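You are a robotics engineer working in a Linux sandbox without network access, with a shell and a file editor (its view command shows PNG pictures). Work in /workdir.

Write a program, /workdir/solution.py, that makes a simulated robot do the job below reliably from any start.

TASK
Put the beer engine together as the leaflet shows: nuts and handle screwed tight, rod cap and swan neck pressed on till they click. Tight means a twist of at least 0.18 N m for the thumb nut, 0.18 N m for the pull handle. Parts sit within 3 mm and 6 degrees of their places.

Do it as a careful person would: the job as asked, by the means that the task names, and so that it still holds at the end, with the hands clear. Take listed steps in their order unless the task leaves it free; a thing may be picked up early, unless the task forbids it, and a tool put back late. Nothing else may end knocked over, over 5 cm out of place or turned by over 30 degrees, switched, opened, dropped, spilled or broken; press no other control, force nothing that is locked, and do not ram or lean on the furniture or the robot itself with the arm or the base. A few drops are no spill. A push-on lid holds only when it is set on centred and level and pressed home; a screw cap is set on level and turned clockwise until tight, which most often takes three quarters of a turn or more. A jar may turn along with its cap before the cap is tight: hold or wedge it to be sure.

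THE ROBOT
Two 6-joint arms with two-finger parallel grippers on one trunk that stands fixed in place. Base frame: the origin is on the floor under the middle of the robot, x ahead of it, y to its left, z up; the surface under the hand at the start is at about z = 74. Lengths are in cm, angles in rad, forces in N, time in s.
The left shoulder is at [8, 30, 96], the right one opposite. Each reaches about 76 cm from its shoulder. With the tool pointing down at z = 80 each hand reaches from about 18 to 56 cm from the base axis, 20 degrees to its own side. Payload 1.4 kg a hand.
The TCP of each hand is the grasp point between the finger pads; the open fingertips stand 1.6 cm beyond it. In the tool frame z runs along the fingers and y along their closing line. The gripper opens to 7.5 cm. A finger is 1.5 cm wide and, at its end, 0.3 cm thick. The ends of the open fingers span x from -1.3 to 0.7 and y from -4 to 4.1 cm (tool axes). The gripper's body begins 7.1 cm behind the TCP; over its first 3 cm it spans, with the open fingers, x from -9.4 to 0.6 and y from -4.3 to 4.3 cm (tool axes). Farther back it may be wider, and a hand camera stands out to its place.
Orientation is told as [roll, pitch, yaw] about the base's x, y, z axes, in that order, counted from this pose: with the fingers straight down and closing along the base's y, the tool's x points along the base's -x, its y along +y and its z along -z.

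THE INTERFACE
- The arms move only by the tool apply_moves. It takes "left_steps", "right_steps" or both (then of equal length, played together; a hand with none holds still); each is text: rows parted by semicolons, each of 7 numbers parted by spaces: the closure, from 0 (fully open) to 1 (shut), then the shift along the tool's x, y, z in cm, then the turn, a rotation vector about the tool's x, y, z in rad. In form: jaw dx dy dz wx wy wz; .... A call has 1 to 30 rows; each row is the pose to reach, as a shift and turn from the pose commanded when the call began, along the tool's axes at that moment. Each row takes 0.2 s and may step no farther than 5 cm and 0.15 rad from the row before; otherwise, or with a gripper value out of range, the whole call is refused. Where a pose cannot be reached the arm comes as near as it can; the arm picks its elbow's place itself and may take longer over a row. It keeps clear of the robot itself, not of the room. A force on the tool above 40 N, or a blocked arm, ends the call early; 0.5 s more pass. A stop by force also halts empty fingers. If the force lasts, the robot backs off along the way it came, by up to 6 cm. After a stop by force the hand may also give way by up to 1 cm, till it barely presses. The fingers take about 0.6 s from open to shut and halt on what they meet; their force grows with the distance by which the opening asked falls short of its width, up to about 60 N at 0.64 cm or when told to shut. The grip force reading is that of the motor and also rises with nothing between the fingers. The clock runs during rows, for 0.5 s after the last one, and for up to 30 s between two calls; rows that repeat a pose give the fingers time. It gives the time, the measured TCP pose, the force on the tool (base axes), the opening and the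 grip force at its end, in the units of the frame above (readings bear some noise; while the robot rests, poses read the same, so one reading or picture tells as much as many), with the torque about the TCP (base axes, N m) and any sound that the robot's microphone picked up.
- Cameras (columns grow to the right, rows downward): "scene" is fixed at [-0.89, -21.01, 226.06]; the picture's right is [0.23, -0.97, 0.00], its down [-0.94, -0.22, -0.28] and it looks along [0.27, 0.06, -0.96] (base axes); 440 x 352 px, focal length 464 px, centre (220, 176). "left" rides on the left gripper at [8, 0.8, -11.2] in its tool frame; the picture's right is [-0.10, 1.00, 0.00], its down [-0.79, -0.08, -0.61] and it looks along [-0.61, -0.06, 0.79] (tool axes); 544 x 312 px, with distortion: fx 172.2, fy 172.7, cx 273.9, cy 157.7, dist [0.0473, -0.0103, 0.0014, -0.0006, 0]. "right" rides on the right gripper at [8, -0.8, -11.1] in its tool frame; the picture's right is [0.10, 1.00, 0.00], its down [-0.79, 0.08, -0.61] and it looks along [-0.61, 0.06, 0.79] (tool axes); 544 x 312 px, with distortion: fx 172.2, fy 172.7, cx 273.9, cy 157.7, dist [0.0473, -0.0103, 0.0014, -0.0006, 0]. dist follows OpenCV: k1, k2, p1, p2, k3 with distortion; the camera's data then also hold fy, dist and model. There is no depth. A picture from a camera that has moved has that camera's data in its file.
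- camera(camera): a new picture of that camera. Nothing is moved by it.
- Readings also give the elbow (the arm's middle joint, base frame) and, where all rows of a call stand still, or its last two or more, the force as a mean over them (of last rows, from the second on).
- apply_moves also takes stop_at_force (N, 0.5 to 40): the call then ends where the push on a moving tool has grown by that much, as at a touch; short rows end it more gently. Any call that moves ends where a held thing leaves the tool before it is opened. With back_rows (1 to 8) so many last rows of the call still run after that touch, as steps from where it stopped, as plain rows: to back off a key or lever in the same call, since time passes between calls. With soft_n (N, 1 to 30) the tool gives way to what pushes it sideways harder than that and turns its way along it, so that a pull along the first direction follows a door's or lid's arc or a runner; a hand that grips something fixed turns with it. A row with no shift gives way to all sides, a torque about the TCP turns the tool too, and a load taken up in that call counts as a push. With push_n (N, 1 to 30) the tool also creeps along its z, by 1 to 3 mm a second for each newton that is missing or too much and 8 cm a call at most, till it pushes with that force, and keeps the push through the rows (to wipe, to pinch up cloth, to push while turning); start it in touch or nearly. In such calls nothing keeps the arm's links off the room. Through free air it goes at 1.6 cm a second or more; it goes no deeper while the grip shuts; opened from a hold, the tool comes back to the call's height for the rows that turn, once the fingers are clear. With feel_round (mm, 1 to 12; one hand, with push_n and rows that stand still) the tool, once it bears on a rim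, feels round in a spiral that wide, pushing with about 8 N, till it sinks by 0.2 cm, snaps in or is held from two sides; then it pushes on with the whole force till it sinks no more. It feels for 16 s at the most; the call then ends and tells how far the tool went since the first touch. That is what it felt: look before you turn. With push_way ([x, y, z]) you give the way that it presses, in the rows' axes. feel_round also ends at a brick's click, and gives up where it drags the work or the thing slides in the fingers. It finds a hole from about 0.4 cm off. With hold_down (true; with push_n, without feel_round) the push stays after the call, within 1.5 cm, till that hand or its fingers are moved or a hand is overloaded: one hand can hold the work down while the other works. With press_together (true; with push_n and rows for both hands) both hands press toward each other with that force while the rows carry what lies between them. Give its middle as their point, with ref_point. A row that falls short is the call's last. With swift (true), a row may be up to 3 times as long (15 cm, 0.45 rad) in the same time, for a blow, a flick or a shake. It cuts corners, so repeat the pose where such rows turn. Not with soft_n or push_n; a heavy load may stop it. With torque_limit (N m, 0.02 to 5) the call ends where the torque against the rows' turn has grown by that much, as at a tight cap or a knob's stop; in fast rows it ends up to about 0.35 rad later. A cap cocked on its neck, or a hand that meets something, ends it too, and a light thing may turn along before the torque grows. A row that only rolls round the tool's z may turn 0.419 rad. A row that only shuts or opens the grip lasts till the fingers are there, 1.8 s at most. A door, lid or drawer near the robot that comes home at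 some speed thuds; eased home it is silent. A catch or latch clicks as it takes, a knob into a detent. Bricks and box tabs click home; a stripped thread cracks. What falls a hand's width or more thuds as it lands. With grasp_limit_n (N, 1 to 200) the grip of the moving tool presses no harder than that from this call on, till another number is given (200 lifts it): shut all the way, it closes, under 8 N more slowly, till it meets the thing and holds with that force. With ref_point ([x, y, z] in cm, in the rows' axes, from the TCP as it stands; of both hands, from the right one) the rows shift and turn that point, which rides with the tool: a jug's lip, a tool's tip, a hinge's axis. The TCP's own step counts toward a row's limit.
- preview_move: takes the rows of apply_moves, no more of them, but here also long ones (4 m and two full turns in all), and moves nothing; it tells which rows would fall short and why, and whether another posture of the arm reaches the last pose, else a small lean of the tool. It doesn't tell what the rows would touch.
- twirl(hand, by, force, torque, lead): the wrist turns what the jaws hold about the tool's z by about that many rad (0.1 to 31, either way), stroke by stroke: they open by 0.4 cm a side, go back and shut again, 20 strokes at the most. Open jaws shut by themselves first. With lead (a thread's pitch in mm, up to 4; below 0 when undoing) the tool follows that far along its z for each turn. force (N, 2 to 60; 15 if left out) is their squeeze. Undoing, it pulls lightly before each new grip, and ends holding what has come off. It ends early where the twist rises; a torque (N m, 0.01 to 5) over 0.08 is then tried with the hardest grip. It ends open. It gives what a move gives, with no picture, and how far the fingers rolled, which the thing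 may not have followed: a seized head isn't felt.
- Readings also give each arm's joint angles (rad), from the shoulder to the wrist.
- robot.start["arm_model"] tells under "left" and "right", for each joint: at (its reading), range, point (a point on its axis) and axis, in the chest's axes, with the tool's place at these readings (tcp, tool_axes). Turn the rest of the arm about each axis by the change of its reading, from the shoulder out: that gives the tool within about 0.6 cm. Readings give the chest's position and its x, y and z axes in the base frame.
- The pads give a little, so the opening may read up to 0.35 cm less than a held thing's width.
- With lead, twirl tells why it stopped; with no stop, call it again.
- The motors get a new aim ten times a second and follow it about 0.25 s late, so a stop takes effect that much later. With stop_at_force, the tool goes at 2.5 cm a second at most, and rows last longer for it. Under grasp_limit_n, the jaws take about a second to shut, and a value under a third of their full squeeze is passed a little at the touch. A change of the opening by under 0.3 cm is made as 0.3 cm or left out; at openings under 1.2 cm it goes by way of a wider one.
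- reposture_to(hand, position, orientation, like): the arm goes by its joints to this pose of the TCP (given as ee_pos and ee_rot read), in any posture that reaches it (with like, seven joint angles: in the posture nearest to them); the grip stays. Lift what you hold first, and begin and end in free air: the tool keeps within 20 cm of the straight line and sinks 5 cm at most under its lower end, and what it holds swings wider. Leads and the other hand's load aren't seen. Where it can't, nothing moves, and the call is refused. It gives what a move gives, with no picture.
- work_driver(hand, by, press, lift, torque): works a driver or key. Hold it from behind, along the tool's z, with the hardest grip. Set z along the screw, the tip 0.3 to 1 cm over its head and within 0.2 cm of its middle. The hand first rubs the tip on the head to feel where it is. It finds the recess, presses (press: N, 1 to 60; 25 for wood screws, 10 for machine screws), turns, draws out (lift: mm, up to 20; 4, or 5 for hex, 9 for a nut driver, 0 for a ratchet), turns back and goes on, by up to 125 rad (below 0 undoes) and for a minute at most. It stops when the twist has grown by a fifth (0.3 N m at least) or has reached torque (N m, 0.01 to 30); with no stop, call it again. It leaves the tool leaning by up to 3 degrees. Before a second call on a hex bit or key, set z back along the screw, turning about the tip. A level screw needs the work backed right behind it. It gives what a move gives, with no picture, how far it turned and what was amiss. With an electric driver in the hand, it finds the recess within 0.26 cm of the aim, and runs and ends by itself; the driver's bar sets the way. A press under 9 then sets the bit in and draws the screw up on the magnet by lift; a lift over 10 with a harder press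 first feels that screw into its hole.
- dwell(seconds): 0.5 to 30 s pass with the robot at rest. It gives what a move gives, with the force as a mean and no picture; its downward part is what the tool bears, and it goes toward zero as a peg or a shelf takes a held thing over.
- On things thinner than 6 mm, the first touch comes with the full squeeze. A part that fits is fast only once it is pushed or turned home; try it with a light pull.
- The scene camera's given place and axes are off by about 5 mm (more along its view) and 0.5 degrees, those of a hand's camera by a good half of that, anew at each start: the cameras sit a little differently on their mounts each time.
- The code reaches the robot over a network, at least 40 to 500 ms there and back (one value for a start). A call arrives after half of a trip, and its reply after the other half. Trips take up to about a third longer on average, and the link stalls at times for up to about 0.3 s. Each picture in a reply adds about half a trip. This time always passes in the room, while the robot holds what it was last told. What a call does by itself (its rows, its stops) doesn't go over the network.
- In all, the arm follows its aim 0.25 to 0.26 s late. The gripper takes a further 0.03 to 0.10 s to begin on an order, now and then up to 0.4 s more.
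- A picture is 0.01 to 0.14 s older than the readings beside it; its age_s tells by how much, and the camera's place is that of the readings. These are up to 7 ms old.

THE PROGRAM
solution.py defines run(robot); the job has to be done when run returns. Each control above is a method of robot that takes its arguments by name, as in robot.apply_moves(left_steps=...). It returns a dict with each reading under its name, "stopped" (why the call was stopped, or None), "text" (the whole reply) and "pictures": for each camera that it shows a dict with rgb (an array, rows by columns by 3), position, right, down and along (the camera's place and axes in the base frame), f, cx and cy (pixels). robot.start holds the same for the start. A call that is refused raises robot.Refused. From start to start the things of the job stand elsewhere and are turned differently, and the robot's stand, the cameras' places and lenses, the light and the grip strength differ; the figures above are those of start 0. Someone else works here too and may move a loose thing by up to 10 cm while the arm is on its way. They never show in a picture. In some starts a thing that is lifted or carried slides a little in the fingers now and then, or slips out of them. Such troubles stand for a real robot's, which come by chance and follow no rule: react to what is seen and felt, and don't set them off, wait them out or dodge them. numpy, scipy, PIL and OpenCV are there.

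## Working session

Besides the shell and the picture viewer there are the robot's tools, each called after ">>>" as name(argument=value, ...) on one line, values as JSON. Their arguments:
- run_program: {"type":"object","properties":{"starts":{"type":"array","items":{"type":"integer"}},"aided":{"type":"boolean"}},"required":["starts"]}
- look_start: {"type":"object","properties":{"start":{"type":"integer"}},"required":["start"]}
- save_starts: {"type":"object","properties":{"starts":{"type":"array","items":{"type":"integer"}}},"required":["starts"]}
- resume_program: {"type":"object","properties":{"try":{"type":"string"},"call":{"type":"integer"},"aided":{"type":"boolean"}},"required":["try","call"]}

Start 0 reads:
t: 0.0
left_ee_pos: [30.74, 30.03, 103.0]
left_ee_rot: [0.004, 0.0, -0.003]
left_force: [-0.5, 0.2, -0.7]
left_torque: [-0.01, 0.01, 0.0]
left_width: 7.5
left_finger_force: 0.0
left_joint angles: [0.002, 0.091, 0.0, 1.532, 1.52, 1.574, -0.002]
left_elbow: [10.42, 30.0, 122.29]
right_ee_pos: [28.99, -33.29, 102.98]
right_ee_rot: [0.004, -0.002, 0.003]
right_force: [0.2, 0.2, -0.6]
right_torque: [-0.01, -0.03, 0.01]
right_width: 7.5
right_finger_force: 0.1
right_joint angles: [-0.12, 0.028, 0.0, 1.599, 1.513, 1.567, -0.124]
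right_elbow: [8.71, -30.29, 122.4]
chest position: [-0.01, 0.01, 95.99]
chest axes: [[1.0, 0.0, 0.0], [0.0, 1.0, 0.0], [0.0, 0.0, 1.0]]
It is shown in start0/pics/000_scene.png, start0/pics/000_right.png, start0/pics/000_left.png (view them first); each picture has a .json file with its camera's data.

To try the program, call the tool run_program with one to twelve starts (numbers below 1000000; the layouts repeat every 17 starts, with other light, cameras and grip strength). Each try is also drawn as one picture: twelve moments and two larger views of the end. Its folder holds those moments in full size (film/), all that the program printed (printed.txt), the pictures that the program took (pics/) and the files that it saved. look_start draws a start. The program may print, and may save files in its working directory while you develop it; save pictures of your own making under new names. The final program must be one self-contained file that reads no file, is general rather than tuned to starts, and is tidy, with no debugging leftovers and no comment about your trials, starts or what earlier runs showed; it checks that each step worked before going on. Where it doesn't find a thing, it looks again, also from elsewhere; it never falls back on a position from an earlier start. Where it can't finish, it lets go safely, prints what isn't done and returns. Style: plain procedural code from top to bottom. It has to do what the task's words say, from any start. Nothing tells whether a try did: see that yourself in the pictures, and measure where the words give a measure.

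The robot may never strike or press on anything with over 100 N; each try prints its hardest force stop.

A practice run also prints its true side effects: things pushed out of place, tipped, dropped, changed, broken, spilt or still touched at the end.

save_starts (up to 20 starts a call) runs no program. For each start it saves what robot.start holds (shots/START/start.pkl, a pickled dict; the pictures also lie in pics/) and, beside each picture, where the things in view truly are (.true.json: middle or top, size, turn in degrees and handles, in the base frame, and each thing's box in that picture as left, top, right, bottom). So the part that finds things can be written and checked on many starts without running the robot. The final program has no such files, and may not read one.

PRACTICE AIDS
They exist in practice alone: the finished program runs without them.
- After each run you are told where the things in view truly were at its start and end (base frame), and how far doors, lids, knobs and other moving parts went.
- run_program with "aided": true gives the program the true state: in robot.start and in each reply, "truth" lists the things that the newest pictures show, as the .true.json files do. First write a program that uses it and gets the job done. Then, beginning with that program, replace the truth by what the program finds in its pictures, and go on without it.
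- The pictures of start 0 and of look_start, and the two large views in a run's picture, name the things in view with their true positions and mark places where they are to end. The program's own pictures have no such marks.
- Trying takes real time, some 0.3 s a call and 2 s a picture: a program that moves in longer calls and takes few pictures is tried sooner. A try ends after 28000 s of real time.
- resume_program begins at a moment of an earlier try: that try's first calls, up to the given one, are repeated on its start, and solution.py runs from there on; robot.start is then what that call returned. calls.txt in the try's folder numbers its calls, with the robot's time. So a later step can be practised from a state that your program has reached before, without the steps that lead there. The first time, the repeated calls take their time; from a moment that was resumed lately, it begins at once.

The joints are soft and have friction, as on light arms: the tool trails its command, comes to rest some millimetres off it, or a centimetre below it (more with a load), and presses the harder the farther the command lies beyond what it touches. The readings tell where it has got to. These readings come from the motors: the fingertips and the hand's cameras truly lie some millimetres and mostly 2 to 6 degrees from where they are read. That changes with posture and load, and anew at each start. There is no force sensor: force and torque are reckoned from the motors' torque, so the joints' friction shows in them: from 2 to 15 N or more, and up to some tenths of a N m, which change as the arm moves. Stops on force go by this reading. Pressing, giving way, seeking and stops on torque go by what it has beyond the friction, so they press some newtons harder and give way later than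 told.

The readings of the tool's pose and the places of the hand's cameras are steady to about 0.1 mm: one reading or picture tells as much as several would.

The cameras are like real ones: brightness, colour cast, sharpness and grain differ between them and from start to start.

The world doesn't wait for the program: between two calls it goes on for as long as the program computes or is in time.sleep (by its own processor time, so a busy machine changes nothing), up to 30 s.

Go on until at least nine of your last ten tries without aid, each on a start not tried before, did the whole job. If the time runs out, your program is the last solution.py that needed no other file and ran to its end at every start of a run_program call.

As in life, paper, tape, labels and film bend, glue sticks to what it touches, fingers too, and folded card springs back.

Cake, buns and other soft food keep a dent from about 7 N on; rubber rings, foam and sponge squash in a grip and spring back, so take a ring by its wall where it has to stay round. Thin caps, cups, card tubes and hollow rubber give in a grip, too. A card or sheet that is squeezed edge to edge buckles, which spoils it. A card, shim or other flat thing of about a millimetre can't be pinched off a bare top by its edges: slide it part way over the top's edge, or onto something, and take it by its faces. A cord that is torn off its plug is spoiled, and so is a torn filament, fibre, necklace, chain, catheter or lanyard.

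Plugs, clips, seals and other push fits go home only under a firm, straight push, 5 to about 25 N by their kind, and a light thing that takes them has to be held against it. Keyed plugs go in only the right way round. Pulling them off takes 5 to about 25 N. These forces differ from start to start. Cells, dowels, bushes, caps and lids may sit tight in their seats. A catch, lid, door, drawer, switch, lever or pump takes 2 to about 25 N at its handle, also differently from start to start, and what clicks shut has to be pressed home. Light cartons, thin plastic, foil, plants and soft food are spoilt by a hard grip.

```bash
cd /workdir; ls -laR . | head -50; cat start0/pics/*.json; nproc; python3 -c "import cv2, scipy, numpy; print(cv2.__version__, scipy.__version__, numpy.__version__)"
```

```text
.:
total 16
drwxr-xr-x  4 agent agent 4096 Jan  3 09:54 .
drwxr-xr-x 22 root  root  4096 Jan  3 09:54 ..
drwxr-xr-x  2 agent agent 4096 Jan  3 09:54 pics
drwxr-xr-x  3 agent agent 4096 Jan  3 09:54 start0

./pics:
total 8
drwxr-xr-x 2 agent agent 4096 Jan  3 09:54 .
drwxr-xr-x 4 agent agent 4096 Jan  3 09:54 ..

./start0:
total 12
drwxr-xr-x 3 agent agent 4096 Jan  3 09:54 .
drwxr-xr-x 4 agent agent 4096 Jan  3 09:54 ..
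drwxr-xr-x 2 agent agent 4096 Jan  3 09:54 pics

./start0/pics:
total 772
drwxr-xr-x 2 agent agent   4096 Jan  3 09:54 .
drwxr-xr-x 3 agent agent   4096 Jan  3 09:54 ..
-rw-r--r-- 1 agent agent    275 Jan  1  1970 000_left.json
-rw-r--r-- 1 agent agent 273769 Jan  1  1970 000_left.png
-rw-r--r-- 1 agent agent    275 Jan  1  1970 000_right.json
-rw-r--r-- 1 agent agent 225427 Jan  1  1970 000_right.png
-rw-r--r-- 1 agent agent    197 Jan  1  1970 000_scene.json
-rw-r--r-- 1 agent agent 263834 Jan  1  1970 000_scene.png
{"position": [22.76, 30.79, 114.17], "right": [0.1038, 0.9946, 0.0037], "down": [0.787, -0.0844, 0.6112], "along": [0.6082, -0.0606, -0.7915], "f": 172.2, "cx": 273.9, "cy": 157.7, "fy": 172.7, "dist": [0.0473, -0.0103, 0.0014, -0.0006, 0], "model": "radial", "age_s": 0.027}{"position": [21.0, -34.21, 114.07], "right": [-0.0988, 0.9951, 0.0041], "down": [0.7861, 0.0754, 0.6136], "along": [0.6102, 0.0639, -0.7896], "f": 172.2, "cx": 273.9, "cy": 157.7, "fy": 172.7, "dist": [0.0473, -0.0103, 0.0014, -0.0006, 0], "model": "radial", "age_s": 0.032}{"position": [-0.89, -21.01, 226.06], "right": [0.2263, -0.9741, 0.0], "down": [-0.9361, -0.2175, -0.2764], "along": [0.2692, 0.0625, -0.9611], "f": 463.9, "cx": 220.0, "cy": 176.0, "age_s": 0.064}2
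4.12.0 1.16.1 2.3.5
```

View /workdir/start0/pics/000_scene.png

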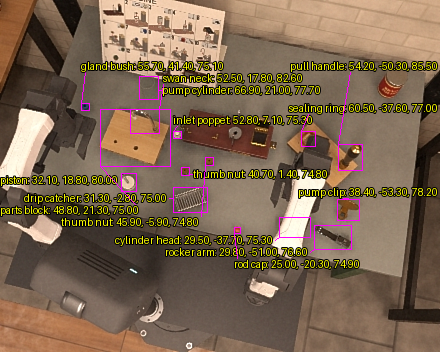

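View /workdir/start0/pics/000_right.png

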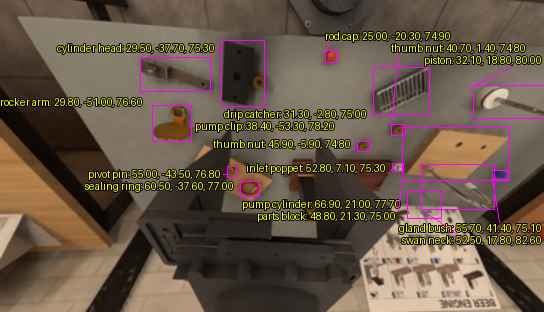

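View /workdir/start0/pics/000_left.png

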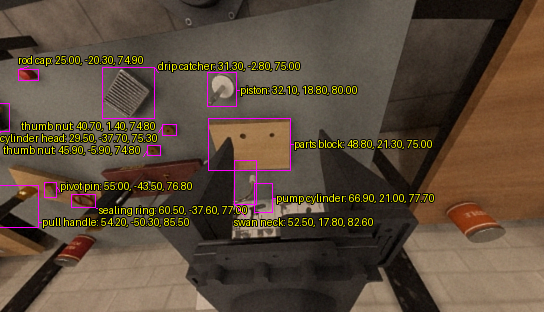

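>>> save_starts(starts=[0,1,2,3,4,5,6,7,8,9,10,11,12,13,14,15,16])

```text
shots/0: start.pkl, pics/000_scene.true.json, pics/000_right.true.json, pics/000_left.true.json
shots/1: start.pkl, pics/000_scene.true.json, pics/000_right.true.json, pics/000_left.true.json
shots/2: start.pkl, pics/000_scene.true.json, pics/000_right.true.json, pics/000_left.true.json
shots/3: start.pkl, pics/000_scene.true.json, pics/000_right.true.json, pics/000_left.true.json
shots/4: start.pkl, pics/000_scene.true.json, pics/000_right.true.json, pics/000_left.true.json
shots/5: start.pkl, pics/000_scene.true.json, pics/000_right.true.json, pics/000_left.true.json
shots/6: start.pkl, pics/000_scene.true.json, pics/000_right.true.json, pics/000_left.true.json
shots/7: start.pkl, pics/000_scene.true.json, pics/000_right.true.json, pics/000_left.true.json
shots/8: start.pkl, pics/000_scene.true.json, pics/000_right.true.json, pics/000_left.true.json
shots/9: start.pkl, pics/000_scene.true.json, pics/000_right.true.json, pics/000_left.true.json
shots/10: start.pkl, pics/000_scene.true.json, pics/000_right.true.json, pics/000_left.true.json
shots/11: start.pkl, pics/000_scene.true.json, pics/000_right.true.json, pics/000_left.true.json
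shots/12: start.pkl, pics/000_scene.true.json, pics/000_right.true.json, pics/000_left.true.json
shots/13: start.pkl, pics/000_scene.true.json, pics/000_right.true.json, pics/000_left.true.json
shots/14: start.pkl, pics/000_scene.true.json, pics/000_right.true.json, pics/000_left.true.json
shots/15: start.pkl, pics/000_scene.true.json, pics/000_right.true.json, pics/000_left.true.json
shots/16: start.pkl, pics/000_scene.true.json, pics/000_right.true.json, pics/000_left.true.json
```

>>> look_start(start=1)

```text
t: 0.0
left_ee_pos: [28.73, 17.16, 102.96]
left_ee_rot: [0.003, -0.002, -0.001]
left_force: [-0.4, 0.1, -1.5]
left_torque: [0.0, 0.0, 0.02]
left_width: 7.5
left_finger_force: 0.0
left_joint angles: [0.445, 0.124, 0.0, 1.494, 1.524, 1.574, 0.442]
left_elbow: [10.8, 27.71, 122.19]
right_ee_pos: [39.94, -30.01, 88.42]
right_ee_rot: [-0.003, -0.003, 0.004]
right_force: [-0.6, 0.2, -0.7]
right_torque: [-0.03, 0.0, 0.01]
right_width: 7.5
right_finger_force: 0.0
right_joint angles: [0.0, 0.473, 0.0, 1.62, 1.045, 1.574, -0.002]
right_elbow: [19.99, -30.0, 119.5]
chest position: [0.01, -0.0, 96.01]
chest axes: [[1.0, 0.0, 0.0], [0.0, 1.0, 0.0], [0.0, 0.0, 1.0]]
pictures: runs/002_start1/pics/000_scene.png, runs/002_start1/pics/000_right.png, runs/002_start1/pics/000_left.png
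```

```bash
cd /workdir; ls shots/0 shots/0/pics runs/*; cat shots/0/pics/000_scene.true.json; python3 -c "
import pickle
d=pickle.load(open('shots/0/start.pkl','rb'))
for k,v in d.items():
    if k=='pictures':
        for c,p in v.items(): print(c,{a:(b if a!='rgb' else b.shape) for a,b in p.items()})
    else: print(k,repr(v))
"
```

```text
runs/002_start1:
pics

shots/0:
pics
start.pkl

shots/0/pics:
000_left.json
000_left.png
000_left.true.json
000_right.json
000_right.png
000_right.true.json
000_scene.json
000_scene.png
000_scene.true.json
{"time_s": 0.0, "things": [{"name": "inlet poppet", "centre": [52.8, 7.1, 75.3], "size": [2.8, 2.8, 2.7], "yaw": 36.0, "tilt": 0, "foot_top_z": [74.0, 76.7], "box": [173, 131, 181, 138]}, {"name": "sealing ring", "centre": [60.5, -37.6, 77.0], "size": [5.8, 5.8, 0.5], "yaw": -125.0, "tilt": 0, "foot_top_z": [76.8, 77.3], "box": [301, 131, 315, 146]}, {"name": "pump cylinder", "centre": [66.9, 21.0, 77.7], "size": [5.4, 5.4, 7.5], "yaw": -22.0, "tilt": 0, "foot_top_z": [74.0, 81.5], "box": [139, 76, 158, 99]}, {"name": "piston", "centre": [32.1, 18.8, 80.0], "size": [4.5, 4.5, 12.0], "yaw": -102.0, "tilt": 0, "foot_top_z": [74.0, 86.0], "box": [121, 173, 136, 191]}, {"name": "cylinder head", "centre": [29.5, -37.7, 75.3], "size": [8.6, 11.0, 2.6], "yaw": -100.0, "tilt": 0, "foot_top_z": [74.0, 76.6], "box": [279, 217, 310, 237]}, {"name": "gland bush", "centre": [55.7, 41.4, 75.1], "size": [2.4, 2.4, 2.2], "yaw": 25.0, "tilt": 0, "foot_top_z": [74.0, 76.2], "box": [81, 103, 89, 110]}, {"name": "rocker arm", "centre": [29.8, -51.0, 76.6], "size": [11.9, 2.4, 5.2], "yaw": -107.0, "tilt": 0, "foot_top_z": [74.0, 79.1], "box": [314, 225, 351, 249]}, {"name": "pivot pin", "centre": [55.0, -43.5, 76.8], "size": [1.8, 1.6, 6.2], "yaw":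 -125.0, "tilt": 90, "foot_top_z": [76.0, 77.6]}, {"name": "drip catcher", "centre": [31.3, -2.8, 75.0], "size": [10.0, 5.6, 2.0], "yaw": 122.0, "tilt": 0, "foot_top_z": [74.0, 76.0], "box": [173, 187, 207, 212]}, {"name": "pump clip", "centre": [38.4, -53.3, 78.2], "size": [7.0, 4.7, 8.4], "yaw": 77.0, "tilt": 0, "foot_top_z": [74.0, 82.4], "box": [337, 199, 359, 220]}, {"name": "thumb nut", "centre": [40.7, 1.4, 74.8], "size": [2.6, 2.6, 1.6], "yaw": -141.0, "tilt": 0, "foot_top_z": [74.0, 75.6], "box": [181, 167, 189, 175]}, {"name": "thumb nut", "centre": [45.9, -5.9, 74.8], "size": [2.6, 2.6, 1.6], "yaw": 58.0, "tilt": 0, "foot_top_z": [74.0, 75.6], "box": [205, 157, 213, 165]}, {"name": "rod cap", "centre": [25.0, -20.3, 74.9], "size": [1.9, 1.9, 1.8], "yaw": -51.0, "tilt": 0, "foot_top_z": [74.0, 75.8], "box": [234, 227, 240, 233]}, {"name": "swan neck", "centre": [52.5, 17.8, 82.6], "size": [8.0, 1.8, 16.6], "yaw": -96.0, "tilt": 3, "foot_top_z": [74.2, 91.1], "box": [130, 109, 159, 133]}, {"name": "pull handle", "centre": [54.2, -50.3, 85.5], "size": [3.7, 3.7, 19.0], "yaw": -125.0, "tilt": 0, "foot_top_z": [76.0, 95.0], "box": [338, 144, 362, 170]}, {"name": "parts block", "centre": [48.8, 21.3, 75.0], "size": [20.0, 15.0, 2.0], "yaw": -96.0, "tilt": 0, "foot_top_z": [74.0, 76.0], "box": [100, 109, 170, 166]}]}stopped None
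text 't: 0.0\nleft_ee_pos: [30.74, 30.03, 103.0]\nleft_ee_rot: [0.004, 0.0, -0.003]\nleft_force: [-0.5, 0.2, -0.7]\nleft_torque: [-0.01, 0.01, 0.0]\nleft_width: 7.5\nleft_finger_force: 0.0\nleft_joint angles: [0.002, 0.091, 0.0, 1.532, 1.52, 1.574, -0.002]\nleft_elbow: [10.42, 30.0, 122.29]\nright_ee_pos: [28.99, -33.29, 102.98]\nright_ee_rot: [0.004, -0.002, 0.003]\nright_force: [0.2, 0.2, -0.6]\nright_torque: [-0.01, -0.03, 0.01]\nright_width: 7.5\nright_finger_force: 0.1\nright_joint angles: [-0.12, 0.028, 0.0, 1.599, 1.513, 1.567, -0.124]\nright_elbow: [8.71, -30.29, 122.4]\nchest position: [-0.01, 0.01, 95.99]\nchest axes: [[1.0, 0.0, 0.0], [0.0, 1.0, 0.0], [0.0, 0.0, 1.0]]'
t 0.0
left_ee_pos [30.74, 30.03, 103.0]
left_ee_rot [0.004, 0.0, -0.003]
left_force [-0.5, 0.2, -0.7]
left_torque [-0.01, 0.01, 0.0]
left_width 7.5
left_finger_force 0.0
left_joint angles [0.002, 0.091, 0.0, 1.532, 1.52, 1.574, -0.002]
left_elbow [10.42, 30.0, 122.29]
right_ee_pos [28.99, -33.29, 102.98]
right_ee_rot [0.004, -0.002, 0.003]
right_force [0.2, 0.2, -0.6]
right_torque [-0.01, -0.03, 0.01]
right_width 7.5
right_finger_force 0.1
right_joint angles [-0.12, 0.028, 0.0, 1.599, 1.513, 1.567, -0.124]
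right_elbow [8.71, -30.29, 122.4]
chest position [-0.01, 0.01, 95.99]
chest axes [[1.0, 0.0, 0.0], [0.0, 1.0, 0.0], [0.0, 0.0, 1.0]]
scene {'position': array([ -0.89, -21.01, 226.06]), 'right': array([ 0.2263, -0.9741,  0.    ]), 'down': array([-0.9361, -0.2175, -0.2764]), 'along': array([ 0.2692,  0.0625, -0.9611]), 'f': 463.9, 'cx': 220.0, 'cy': 176.0, 'age_s': 0.064, 'rgb': (352, 440, 3)}
right {'position': array([ 21.  , -34.21, 114.07]), 'right': array([-0.0988,  0.9951,  0.0041]), 'down': array([0.7861, 0.0754, 0.6136]), 'along': array([ 0.6102,  0.0639, -0.7896]), 'f': 172.2, 'cx': 273.9, 'cy': 157.7, 'fy': 172.7, 'dist': array([ 0.0473, -0.0103,  0.0014, -0.0006,  0.    ]), 'model': 'radial', 'age_s': 0.032, 'rgb': (312, 544, 3)}
left {'position': array([ 22.76,  30.79, 114.17]), 'right': array([0.1038, 0.9946, 0.0037]), 'down': array([ 0.787 , -0.0844,  0.6112]), 'along': array([ 0.6082, -0.0606, -0.7915]), 'f': 172.2, 'cx': 273.9, 'cy': 157.7, 'fy': 172.7, 'dist': array([ 0.0473, -0.0103,  0.0014, -0.0006,  0.    ]), 'model': 'radial', 'age_s': 0.027, 'rgb': (312, 544, 3)}
arm_model {'left': {'at': [0.00175, 0.08988, 0.0, 1.53275, 1.51931, 1.57446, -0.00244], 'range': [[-2.58309, 3.01942], [-1.53589, 2.05949], [0.0, 0.0], [0.03491, 3.05433], [-1.53589, 1.53589], [0.03491, 3.10669], [-2.05949, 2.05949]], 'point': [[6.0, 30.0, -4.09], [8.0, 29.99, 0.0], [8.0, 29.99, 0.0], [10.37, 29.99, 26.29], [35.15, 29.94, 31.01], [39.1, 29.94, 23.61], [35.14, 29.96, 20.08]], 'axis': [[0.0, 0.0, -1.0], [0.0018, 1.0, 0.0], [0.0, 0.0, 0.0], [0.0018, 1.0, 0.0], [0.0018, 1.0, 0.0], [1.0, -0.0018, -0.0005], [0.0005, -0.0036, 1.0]], 'slides': [False, False, False, False, False, False, False], 'tcp': [30.74, 30.03, 6.99], 'tool_axes': [[-1.0, 0.0042, 0.0005], [0.0042, 1.0, 0.0036], [-0.0005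, 0.0036, -1.0]]}, 'right': {'at': [-0.12113, 0.02862, 0.0, 1.59802, 1.51355, 1.56661, -0.12444], 'range': [[-2.58309, 3.01942], [-1.53589, 2.05949], [0.0, 0.0], [0.03491, 3.05433], [-1.53589, 1.53589], [0.03491, 3.10669], [-2.05949, 2.05949]], 'point': [[6.0, -30.0, -4.09], [7.99, -30.24, 0.0], [7.99, -30.24, 0.0], [8.73, -30.33, 26.39], [33.35, -33.32, 31.02], [37.28, -33.81, 23.62], [33.37, -33.31, 20.09]], 'axis': [[0.0, 0.0, 1.0], [0.1208, 0.9927, 0.0], [0.0, 0.0, 0.0], [0.1208, 0.9927, 0.0], [0.1208, 0.9927, 0.0], [-0.9927, 0.1208, -0.0014], [0.0019, 0.004, -1.0]], 'slides': [False, False, False, False, False, False, False], 'tcp': [28.99, -33.28, 6.98], 'tool_axes': [[-1.0, -0.0033, -0.002], [-0.0033, 1.0, 0.004], [0.0019, 0.004, -1.0]]}}
```

View /workdir/runs/002_start1/pics/000_scene.png

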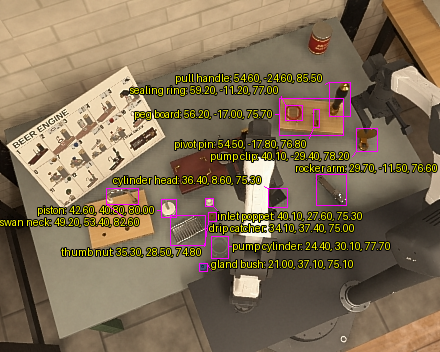

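```bash
cd /workdir; mkdir -p tmp; cat > tmp/mos.py <<'E'
import pickle,cv2,numpy as np,json
ims=[]
for s in range(17):
    d=pickle.load(open(f'shots/{s}/start.pkl','rb'))
    im=d['pictures']['scene']['rgb'][:,:,::-1].copy()
    cv2.imwrite(f'tmp/scene{s}.png',cv2.resize(im,None,fx=3,fy=3,interpolation=cv2.INTER_CUBIC))
    cv2.putText(im,str(s),(5,20),0,0.7,(0,255,0),2)
    ims.append(im)
    print(s,d['pictures']['scene']['position'],im.shape,d['pictures']['scene']['f'],d['left_ee_pos'],d['right_ee_pos'],d['pictures']['left']['rgb'].shape,d['pictures']['left']['f'])
ims.append(np.zeros_like(ims[0]))
cv2.imwrite('tmp/m1.png',np.vstack([np.hstack(ims[i*3:i*3+3]) for i in range(3)]))
cv2.imwrite('tmp/m2.png',np.vstack([np.hstack(ims[i*3:i*3+3]) for i in range(3,6)]))
E
python3 tmp/mos.py
python3 - <<'E'
import json
for s in range(17):
    T={}
    for c in ('scene','left','right'):
        for t in json.load(open(f'/workdir/shots/{s}/pics/000_{c}.true.json'))['things']:
            T[(t['name'],tuple(t['centre']))]=t
    print('---',s)
    print('; '.join(f"{k[0]} {t['centre'][0]},{t['centre'][1]} y{t['yaw']:.0f}"+(f" t{t['tilt']}" if t['tilt'] else '') for k,t in sorted(T.items())))
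    if s<2:
        for k,t in sorted(T.items()): print(t)
E
```

```text
0 [ -0.89 -21.01 226.06] (352, 440, 3) 463.9 [30.74, 30.03, 103.0] [28.99, -33.29, 102.98] (312, 544, 3) 172.2
1 [ -4.72  39.93 226.87] (352, 440, 3) 483.6 [28.73, 17.16, 102.96] [39.94, -30.01, 88.42] (312, 544, 3) 172.2
2 [ -5.2    2.72 230.56] (352, 440, 3) 483.6 [22.94, 49.49, 103.05] [39.78, -30.06, 88.48] (312, 544, 3) 172.2
3 [-30.11 -54.96 206.64] (352, 440, 3) 483.6 [24.94, 47.11, 102.96] [26.99, -44.95, 102.71] (312, 544, 3) 172.2
4 [  1.54  12.99 229.49] (352, 440, 3) 446.5 [30.75, 29.94, 102.85] [24.16, -47.84, 102.82] (312, 544, 3) 172.2
5 [ 13.61  24.16 188.74] (352, 440, 3) 384.1 [27.17, 44.59, 102.84] [24.9, -47.78, 102.95] (312, 544, 3) 172.2
6 [  2.41  20.5  225.91] (352, 440, 3) 467.8 [31.38, 23.91, 102.99] [40.01, -29.94, 88.42] (312, 544, 3) 172.2
7 [ 15.61   3.15 198.35] (352, 440, 3) 342.1 [25.94, 8.71, 102.88] [24.82, -47.77, 102.99] (312, 544, 3) 172.2
8 [ 29.82   3.42 193.65] (352, 440, 3) 377.3 [22.77, 49.5, 102.96] [39.94, -30.03, 88.42] (312, 544, 3) 172.2
9 [ 16.53 -12.59 194.39] (352, 440, 3) 346.0 [30.71, 30.04, 102.94] [24.45, -48.2, 102.94] (312, 544, 3) 172.2
10 [  9.45  -5.05 231.56] (352, 440, 3) 463.3 [29.03, 16.55, 102.99] [26.69, -45.15, 102.88] (312, 544, 3) 172.2
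11 [ -8.14 117.56 126.39] (352, 440, 3) 483.6 [30.6, 29.98, 103.04] [31.38, -23.91, 102.97] (312, 544, 3) 172.2
12 [-13.25 -87.01 198.73] (352, 440, 3) 483.6 [29.0, 16.71, 102.96] [39.9, -30.05, 88.44] (312, 544, 3) 172.2
13 [  2.85   1.83 224.2 ] (352, 440, 3) 472.1 [20.82, 50.79, 102.95] [39.93, -30.04, 88.42] (312, 544, 3) 172.2
14 [ 11.12 -17.8  190.63] (352, 440, 3) 320.0 [30.02, 14.72, 102.89] [26.78, -45.06, 102.85] (312, 544, 3) 172.2
15 [ 23.06 -25.53 193.58] (352, 440, 3) 312.1 [30.7, 30.04, 102.92] [27.8, -28.11, 102.99] (312, 544, 3) 172.2
16 [ 18.65 -10.9  197.01] (352, 440, 3) 354.8 [30.75, 30.06, 103.02] [19.78, -51.9, 103.0] (312, 544, 3) 172.2
--- 0
cylinder head 29.5,-37.7 y-100; drip catcher 31.3,-2.8 y122; gland bush 55.7,41.4 y25; inlet poppet 52.8,7.1 y36; parts block 48.8,21.3 y-96; piston 32.1,18.8 y-102; pivot pin 55.0,-43.5 y-125 t90; pull handle 54.2,-50.3 y-125; pump clip 38.4,-53.3 y77; pump cylinder 66.9,21.0 y-22; rocker arm 29.8,-51.0 y-107; rod cap 25.0,-20.3 y-51; sealing ring 60.5,-37.6 y-125; swan neck 52.5,17.8 y-96 t3; thumb nut 40.7,1.4 y-141; thumb nut 45.9,-5.9 y58
{'name': 'cylinder head', 'centre': [29.5, -37.7, 75.3], 'size': [8.6, 11.0, 2.6], 'yaw': -100.0, 'tilt': 0, 'foot_top_z': [74.0, 76.6], 'box': [221, 40, 264, 106]}
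{'name': 'drip catcher', 'centre': [31.3, -2.8, 75.0], 'size': [10.0, 5.6, 2.0], 'yaw': 122.0, 'tilt': 0, 'foot_top_z': [74.0, 76.0], 'box': [373, 67, 429, 114]}
{'name': 'gland bush', 'centre': [55.7, 41.4, 75.1], 'size': [2.4, 2.4, 2.2], 'yaw': 25.0, 'tilt': 0, 'foot_top_z': [74.0, 76.2], 'box': [492, 170, 507, 179]}
{'name': 'inlet poppet', 'centre': [52.8, 7.1, 75.3], 'size': [2.8, 2.8, 2.7], 'yaw': 36.0, 'tilt': 0, 'foot_top_z': [74.0, 76.7], 'box': [392, 163, 403, 171]}
{'name': 'parts block', 'centre': [48.8, 21.3, 75.0], 'size': [20.0, 15.0, 2.0], 'yaw': -96.0, 'tilt': 0, 'foot_top_z': [74.0, 76.0], 'box': [402, 127, 509, 180]}
{'name': 'piston', 'centre': [32.1, 18.8, 80.0], 'size': [4.5, 4.5, 12.0], 'yaw': -102.0, 'tilt': 0, 'foot_top_z': [74.0, 86.0], 'box': [473, 85, 553, 118]}
{'name': 'pivot pin', 'centre': [55.0, -43.5, 76.8], 'size': [1.8, 1.6, 6.2], 'yaw': -125.0, 'tilt': 90, 'foot_top_z': [76.0, 77.6], 'box': [227, 166, 236, 177]}
{'name': 'pull handle', 'centre': [54.2, -50.3, 85.5], 'size': [3.7, 3.7, 19.0], 'yaw': -125.0, 'tilt': 0, 'foot_top_z': [76.0, 95.0]}
{'name': 'pump clip', 'centre': [38.4, -53.3, 78.2], 'size': [7.0, 4.7, 8.4], 'yaw': 77.0, 'tilt': 0, 'foot_top_z': [74.0, 82.4], 'box': [152, 105, 191, 141]}
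{'name': 'pump cylinder', 'centre': [66.9, 21.0, 77.7], 'size': [5.4, 5.4, 7.5], 'yaw': -22.0, 'tilt': 0, 'foot_top_z': [74.0, 81.5], 'box': [407, 190, 441, 218]}
{'name': 'rocker arm', 'centre': [29.8, -51.0, 76.6], 'size': [11.9, 2.4, 5.2], 'yaw': -107.0, 'tilt': 0, 'foot_top_z': [74.0, 79.1], 'box': [140, 57, 210, 91]}
{'name': 'rod cap', 'centre': [25.0, -20.3, 74.9], 'size': [1.9, 1.9, 1.8], 'yaw': -51.0, 'tilt': 0, 'foot_top_z': [74.0, 75.8], 'box': [325, 50, 336, 62]}
{'name': 'sealing ring', 'centre': [60.5, -37.6, 77.0], 'size': [5.8, 5.8, 0.5], 'yaw': -125.0, 'tilt': 0, 'foot_top_z': [76.8, 77.3], 'box': [240, 181, 259, 196]}
{'name': 'swan neck', 'centre': [52.5, 17.8, 82.6], 'size': [8.0, 1.8, 16.6], 'yaw': -96.0, 'tilt': 3, 'foot_top_z': [74.2, 91.1], 'box': [421, 164, 494, 209]}
{'name': 'thumb nut', 'centre': [40.7, 1.4, 74.8], 'size': [2.6, 2.6, 1.6], 'yaw': -141.0, 'tilt': 0, 'foot_top_z': [74.0, 75.6], 'box': [391, 124, 405, 135]}
{'name': 'thumb nut', 'centre': [45.9, -5.9, 74.8], 'size': [2.6, 2.6, 1.6], 'yaw': 58.0, 'tilt': 0, 'foot_top_z': [74.0, 75.6], 'box': [357, 141, 369, 151]}
--- 1
cylinder head 36.4,8.6 y-78; drip catcher 34.1,37.4 y-83; gland bush 21.0,37.1 y-20; inlet poppet 40.1,27.6 y133; peg board 56.2,-17.0 y-117; piston 42.6,40.8 y-73; pivot pin 54.5,-17.8 y-117 t90; pull handle 54.6,-24.6 y-117; pump clip 40.1,-29.4 y64; pump cylinder 24.4,30.1 y-57; rocker arm 29.7,-11.5 y-163; rod cap 47.6,-1.3 y45; sealing ring 59.2,-11.2 y-117; swan neck 49.2,53.4 y-96 t3; thumb nut 25.8,22.9 y50; thumb nut 35.3,28.5 y-91
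{'name': 'cylinder head', 'centre': [36.4, 8.6, 75.3], 'size': [8.6, 11.0, 2.6], 'yaw': -78.0, 'tilt': 0, 'foot_top_z': [74.0, 76.6], 'box': [493, 61, 555, 142]}
{'name': 'drip catcher', 'centre': [34.1, 37.4, 75.0], 'size': [10.0, 5.6, 2.0], 'yaw': -83.0, 'tilt': 0, 'foot_top_z': [74.0, 76.0]}
{'name': 'gland bush', 'centre': [21.0, 37.1, 75.1], 'size': [2.4, 2.4, 2.2], 'yaw': -20.0, 'tilt': 0, 'foot_top_z': [74.0, 76.2]}
{'name': 'inlet poppet', 'centre': [40.1, 27.6, 75.3], 'size': [2.8, 2.8, 2.7], 'yaw': 133.0, 'tilt': 0, 'foot_top_z': [74.0, 76.7]}
{'name': 'peg board', 'centre': [56.2, -17.0, 75.7], 'size': [22.0, 12.0, 3.4], 'yaw': -117.0, 'tilt': 0, 'foot_top_z': [74.0, 77.4], 'box': [268, 135, 393, 209]}
{'name': 'piston', 'centre': [42.6, 40.8, 80.0], 'size': [4.5, 4.5, 12.0], 'yaw': -73.0, 'tilt': 0, 'foot_top_z': [74.0, 86.0]}
{'name': 'pivot pin', 'centre': [54.5, -17.8, 76.8], 'size': [1.8, 1.6, 6.2], 'yaw': -117.0, 'tilt': 90, 'foot_top_z': [76.0, 77.6]}
{'name': 'pull handle', 'centre': [54.6, -24.6, 85.5], 'size': [3.7, 3.7, 19.0], 'yaw': -117.0, 'tilt': 0, 'foot_top_z': [76.0, 95.0], 'box': [286, 173, 314, 237]}
{'name': 'pump clip', 'centre': [40.1, -29.4, 78.2], 'size': [7.0, 4.7, 8.4], 'yaw': 64.0, 'tilt': 0, 'foot_top_z': [74.0, 82.4], 'box': [248, 80, 294, 140]}
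{'name': 'pump cylinder', 'centre': [24.4, 30.1, 77.7], 'size': [5.4, 5.4, 7.5], 'yaw': -57.0, 'tilt': 0, 'foot_top_z': [74.0, 81.5]}
{'name': 'rocker arm', 'centre': [29.7, -11.5, 76.6], 'size': [11.9, 2.4, 5.2], 'yaw': -163.0, 'tilt': 0, 'foot_top_z': [74.0, 79.1], 'box': [420, -4, 486, 80]}
{'name': 'rod cap', 'centre': [47.6, -1.3, 74.9], 'size': [1.9, 1.9, 1.8], 'yaw': 45.0, 'tilt': 0, 'foot_top_z': [74.0, 75.8], 'box': [422, 151, 442, 165]}
{'name': 'sealing ring', 'centre': [59.2, -11.2, 77.0], 'size': [5.8, 5.8, 0.5], 'yaw': -117.0, 'tilt': 0, 'foot_top_z': [76.8, 77.3]}
{'name': 'swan neck', 'centre': [49.2, 53.4, 82.6], 'size': [8.0, 1.8, 16.6], 'yaw': -96.0, 'tilt': 3, 'foot_top_z': [74.2, 91.1]}
{'name': 'thumb nut', 'centre': [25.8, 22.9, 74.8], 'size': [2.6, 2.6, 1.6], 'yaw': 50.0, 'tilt': 0, 'foot_top_z': [74.0, 75.6]}
{'name': 'thumb nut', 'centre': [35.3, 28.5, 74.8], 'size': [2.6, 2.6, 1.6], 'yaw': -91.0, 'tilt': 0, 'foot_top_z': [74.0, 75.6]}
--- 2
cylinder head 28.9,8.2 y-66; drip catcher 24.1,28.5 y-86; gland bush 24.4,63.4 y73; inlet poppet 35.3,35.7 y-104; peg board 46.4,-10.7 y-91; piston 28.1,18.6 y-89; pivot pin 45.1,-12.1 y-91 t90; pull handle 48.2,-18.2 y-91; pump clip 39.8,-29.3 y-47; pump cylinder 57.1,50.0 y124; rocker arm 59.0,-29.2 y9; rod cap 30.6,28.7 y-167; sealing ring 46.5,-4.2 y-91; swan neck 45.5,46.6 y-88 t3; thumb nut 39.7,22.7 y19; thumb nut 57.7,1.7 y-66
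--- 3
cylinder head 37.6,-9.8 y20; drip catcher 35.7,48.8 y172; gland bush 43.7,21.8 y47; inlet poppet 66.4,46.5 y8; parts block 53.2,38.9 y-90; piston 45.1,13.5 y145; pivot pin 54.8,-26.6 y-66 t90; pull handle 60.2,-30.9 y-66; pump clip 39.8,-35.5 y-48; pump cylinder 34.0,31.7 y52; rocker arm 30.9,-25.8 y-76; rod cap 31.2,10.2 y39; sealing ring 52.7,-18.8 y-66; swan neck 57.2,35.9 y-90 t3; thumb nut 46.7,6.0 y71; thumb nut 51.5,-1.8 y35
--- 4
cylinder head 32.8,-25.1 y166; drip catcher 32.0,15.9 y-155; gland bush 43.8,10.1 y112; inlet poppet 66.2,22.6 y-44; parts block 54.2,42.0 y-71; piston 38.1,26.1 y116; pivot pin 48.8,-28.0 y-90 t90; pull handle 52.0,-34.0 y-90; pump clip 63.1,-27.4 y-146; pump cylinder 28.6,51.4 y-72; rocker arm 45.0,-47.7 y151; rod cap 46.3,-12.0 y35; sealing ring 50.0,-20.0 y-90; swan neck 58.9,40.4 y-71 t3; thumb nut 37.5,2.7 y-31; thumb nut 39.4,-6.5 y-7
--- 5
cylinder head 33.9,-25.6 y-54; drip catcher 41.9,9.8 y-145; gland bush 52.0,0.1 y-137; inlet poppet 34.6,32.0 y-150; peg board 54.1,-29.3 y-83; piston 45.9,37.2 y25; pivot pin 53.1,-30.9 y-83 t90; pull handle 57.0,-36.4 y-83; pump clip 63.4,-49.1 y178; pump cylinder 45.4,48.0 y94; rocker arm 35.0,-41.5 y103; rod cap 34.9,-2.0 y148; sealing ring 53.2,-22.8 y-83; swan neck 64.9,29.4 y-108 t3; thumb nut 48.7,-5.1 y-178; thumb nut 50.3,18.5 y160
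--- 6
cylinder head 32.9,-6.9 y49; drip catcher 39.1,21.5 y24; gland bush 67.7,34.6 y156; inlet poppet 65.1,40.8 y28; peg board 56.2,-24.6 y-55; piston 28.8,26.4 y87; pivot pin 56.0,-26.6 y-55 t90; pull handle 62.1,-29.6 y-55; pump clip 29.8,-21.8 y9; pump cylinder 36.1,49.0 y-24; rocker arm 34.2,-34.6 y-40; rod cap 30.3,35.9 y-85; sealing ring 52.4,-19.3 y-55; swan neck 54.3,39.1 y-92 t3; thumb nut 46.8,-4.0 y9; thumb nut 48.0,11.8 y3
--- 7
cylinder head 32.5,-9.8 y156; drip catcher 29.1,9.4 y-64; gland bush 44.4,48.8 y139; inlet poppet 37.8,40.2 y-104; peg board 47.6,-30.9 y-95; piston 45.3,15.7 y-88; pivot pin 46.3,-32.3 y-95 t90; pull handle 49.0,-38.6 y-95; pump clip 34.9,-53.5 y164; pump cylinder 35.3,23.3 y136; rocker arm 65.4,-22.9 y-81; rod cap 42.2,-1.5 y-59; sealing ring 48.2,-24.5 y-95; swan neck 55.0,29.9 y-92 t3; thumb nut 28.3,-24.7 y-75; thumb nut 46.4,3.2 y-93
--- 8
cylinder head 35.7,-5.7 y20; drip catcher 45.6,16.7 y-52; gland bush 49.1,27.3 y-81; inlet poppet 41.2,31.5 y-63; peg board 68.2,-20.1 y-104; piston 37.8,38.0 y-56; pivot pin 66.7,-21.3 y-104 t90; pull handle 68.3,-27.9 y-104; pump clip 49.6,-22.6 y-96; pump cylinder 39.3,54.7 y-103; rocker arm 49.6,-39.3 y94; rod cap 30.8,30.9 y-82; sealing ring 69.8,-13.8 y-104; swan neck 67.0,41.1 y-91 t3; thumb nut 32.0,7.4 y165; thumb nut 34.5,16.6 y49
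--- 9
cylinder head 34.4,-21.4 y64; drip catcher 44.6,11.4 y104; gland bush 52.2,8.4 y-81; inlet poppet 41.8,34.7 y56; parts block 59.0,32.8 y-85; piston 35.9,24.6 y-174; pivot pin 50.8,-31.0 y-109 t90; pull handle 51.9,-37.7 y-109; pump clip 61.0,-53.8 y-145; pump cylinder 45.7,47.1 y-100; rocker arm 32.6,-36.9 y105; rod cap 39.2,1.9 y-37; sealing ring 54.5,-23.8 y-109; swan neck 63.2,30.1 y-85 t3; thumb nut 47.8,-10.6 y-122; thumb nut 75.2,-20.8 y-41
--- 10
cylinder head 40.0,-0.2 y104; drip catcher 29.0,20.1 y92; gland bush 40.7,20.2 y-178 t180; inlet poppet 32.8,37.0 y-163; parts block 46.9,36.0 y-106; piston 29.2,50.8 y-133; pivot pin 49.0,-26.8 y-89 t90; pull handle 52.3,-32.8 y-89; pump clip 31.0,-40.0 y-123; pump cylinder 50.3,55.2 y121; rocker arm 76.8,-21.1 y105; rod cap 32.7,-22.9 y39; sealing ring 50.1,-18.8 y-89; swan neck 49.9,32.0 y-106 t3; thumb nut 31.8,-17.5 y23; thumb nut 44.9,-9.8 y87
--- 11
cylinder head 34.4,-29.7 y-85; drip catcher 34.1,-2.0 y-122; gland bush 25.3,3.8 y131; inlet poppet 47.4,39.9 y163 t124; parts block 49.3,26.1 y-95; piston 45.1,7.2 y28; pivot pin 48.5,-44.9 y-89 t90; pull handle 51.8,-50.9 y-89; pump clip 75.8,-43.3 y-34; pump cylinder 35.6,37.9 y-57; rocker arm 30.2,-44.6 y-140; rod cap 36.4,7.9 y-144; sealing ring 49.6,-36.9 y-89; swan neck 53.0,22.7 y-95 t3; thumb nut 27.2,-11.1 y-122; thumb nut 36.1,15.5 y95
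--- 12
cylinder head 31.6,-28.8 y-38; drip catcher 26.9,15.9 y-70; gland bush 32.9,39.7 y-125; inlet poppet 27.7,35.8 y-110; peg board 47.2,-31.7 y-92; piston 42.2,20.7 y71; pivot pin 45.9,-33.2 y-92 t90; pull handle 48.9,-39.3 y-92; pump clip 48.8,-13.9 y-142; pump cylinder 62.8,24.8 y-123; rocker arm 45.9,-49.7 y-178; rod cap 34.7,32.3 y-96; sealing ring 47.4,-25.2 y-92; swan neck 52.5,33.0 y-90 t3; thumb nut 45.7,9.8 y81; thumb nut 58.2,-20.2 y101
--- 13
cylinder head 32.7,-1.4 y168; drip catcher 31.8,12.6 y-59; gland bush 51.7,29.9 y68; inlet poppet 38.3,63.6 y64; peg board 51.0,-19.9 y-94; piston 48.4,18.7 y-87; pivot pin 49.7,-21.3 y-94 t90; pull handle 52.5,-27.5 y-94; pump clip 35.1,-26.7 y-48; pump cylinder 30.1,38.7 y24; rocker arm 35.5,-15.7 y-31; rod cap 47.2,25.3 y132; sealing ring 51.5,-13.4 y-94; swan neck 52.7,42.2 y-91 t3; thumb nut 27.2,-25.7 y150; thumb nut 39.8,20.7 y99
--- 14
cylinder head 37.0,-16.3 y-76; drip catcher 35.9,35.5 y-127; gland bush 38.2,44.9 y177; inlet poppet 39.7,56.8 y-155; piston 50.3,8.4 y-162; pivot pin 53.8,-23.0 y-90 t90; pull handle 57.0,-29.0 y-90; pump clip 75.4,-33.7 y-42; pump cylinder 41.0,24.8 y-67; rocker arm 37.8,-32.7 y179; rod cap 33.7,7.3 y-64; sealing ring 55.0,-15.0 y-90; swan neck 69.8,43.5 y-78 t3; thumb nut 35.0,15.2 y-8; thumb nut 42.6,14.9 y56
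--- 15
cylinder head 36.4,-26.2 y-7; drip catcher 45.5,2.8 y-173; gland bush 65.6,18.2 y-39; inlet poppet 35.0,6.4 y11; parts block 53.6,20.5 y-86; piston 51.4,-13.8 y10; pivot pin 57.1,-47.7 y-89 t90; pull handle 60.4,-53.7 y-89; pump clip 43.1,-61.9 y-67; pump cylinder 39.7,35.0 y-160; rocker arm 41.5,-41.6 y50; rod cap 43.7,-14.4 y158; sealing ring 58.1,-39.7 y-89; swan neck 57.8,17.7 y-86 t3; thumb nut 31.6,-7.7 y116; thumb nut 52.4,-6.8 y3
--- 16
cylinder head 38.3,-24.5 y70; drip catcher 37.8,-5.2 y114; gland bush 32.9,11.7 y-1; inlet poppet 54.3,43.8 y41; parts block 51.7,19.3 y-96; piston 49.4,-8.2 y-15; pivot pin 58.0,-45.7 y-98 t90; pull handle 60.2,-52.1 y-98; pump clip 41.7,-54.5 y73; pump cylinder 37.7,20.8 y8; rocker arm 32.9,-53.8 y99; rod cap 48.3,-17.6 y-97; sealing ring 60.3,-38.0 y-98; swan neck 55.3,15.8 y-96 t3; thumb nut 33.1,-42.6 y-104; thumb nut 52.9,-27.4 y152
```

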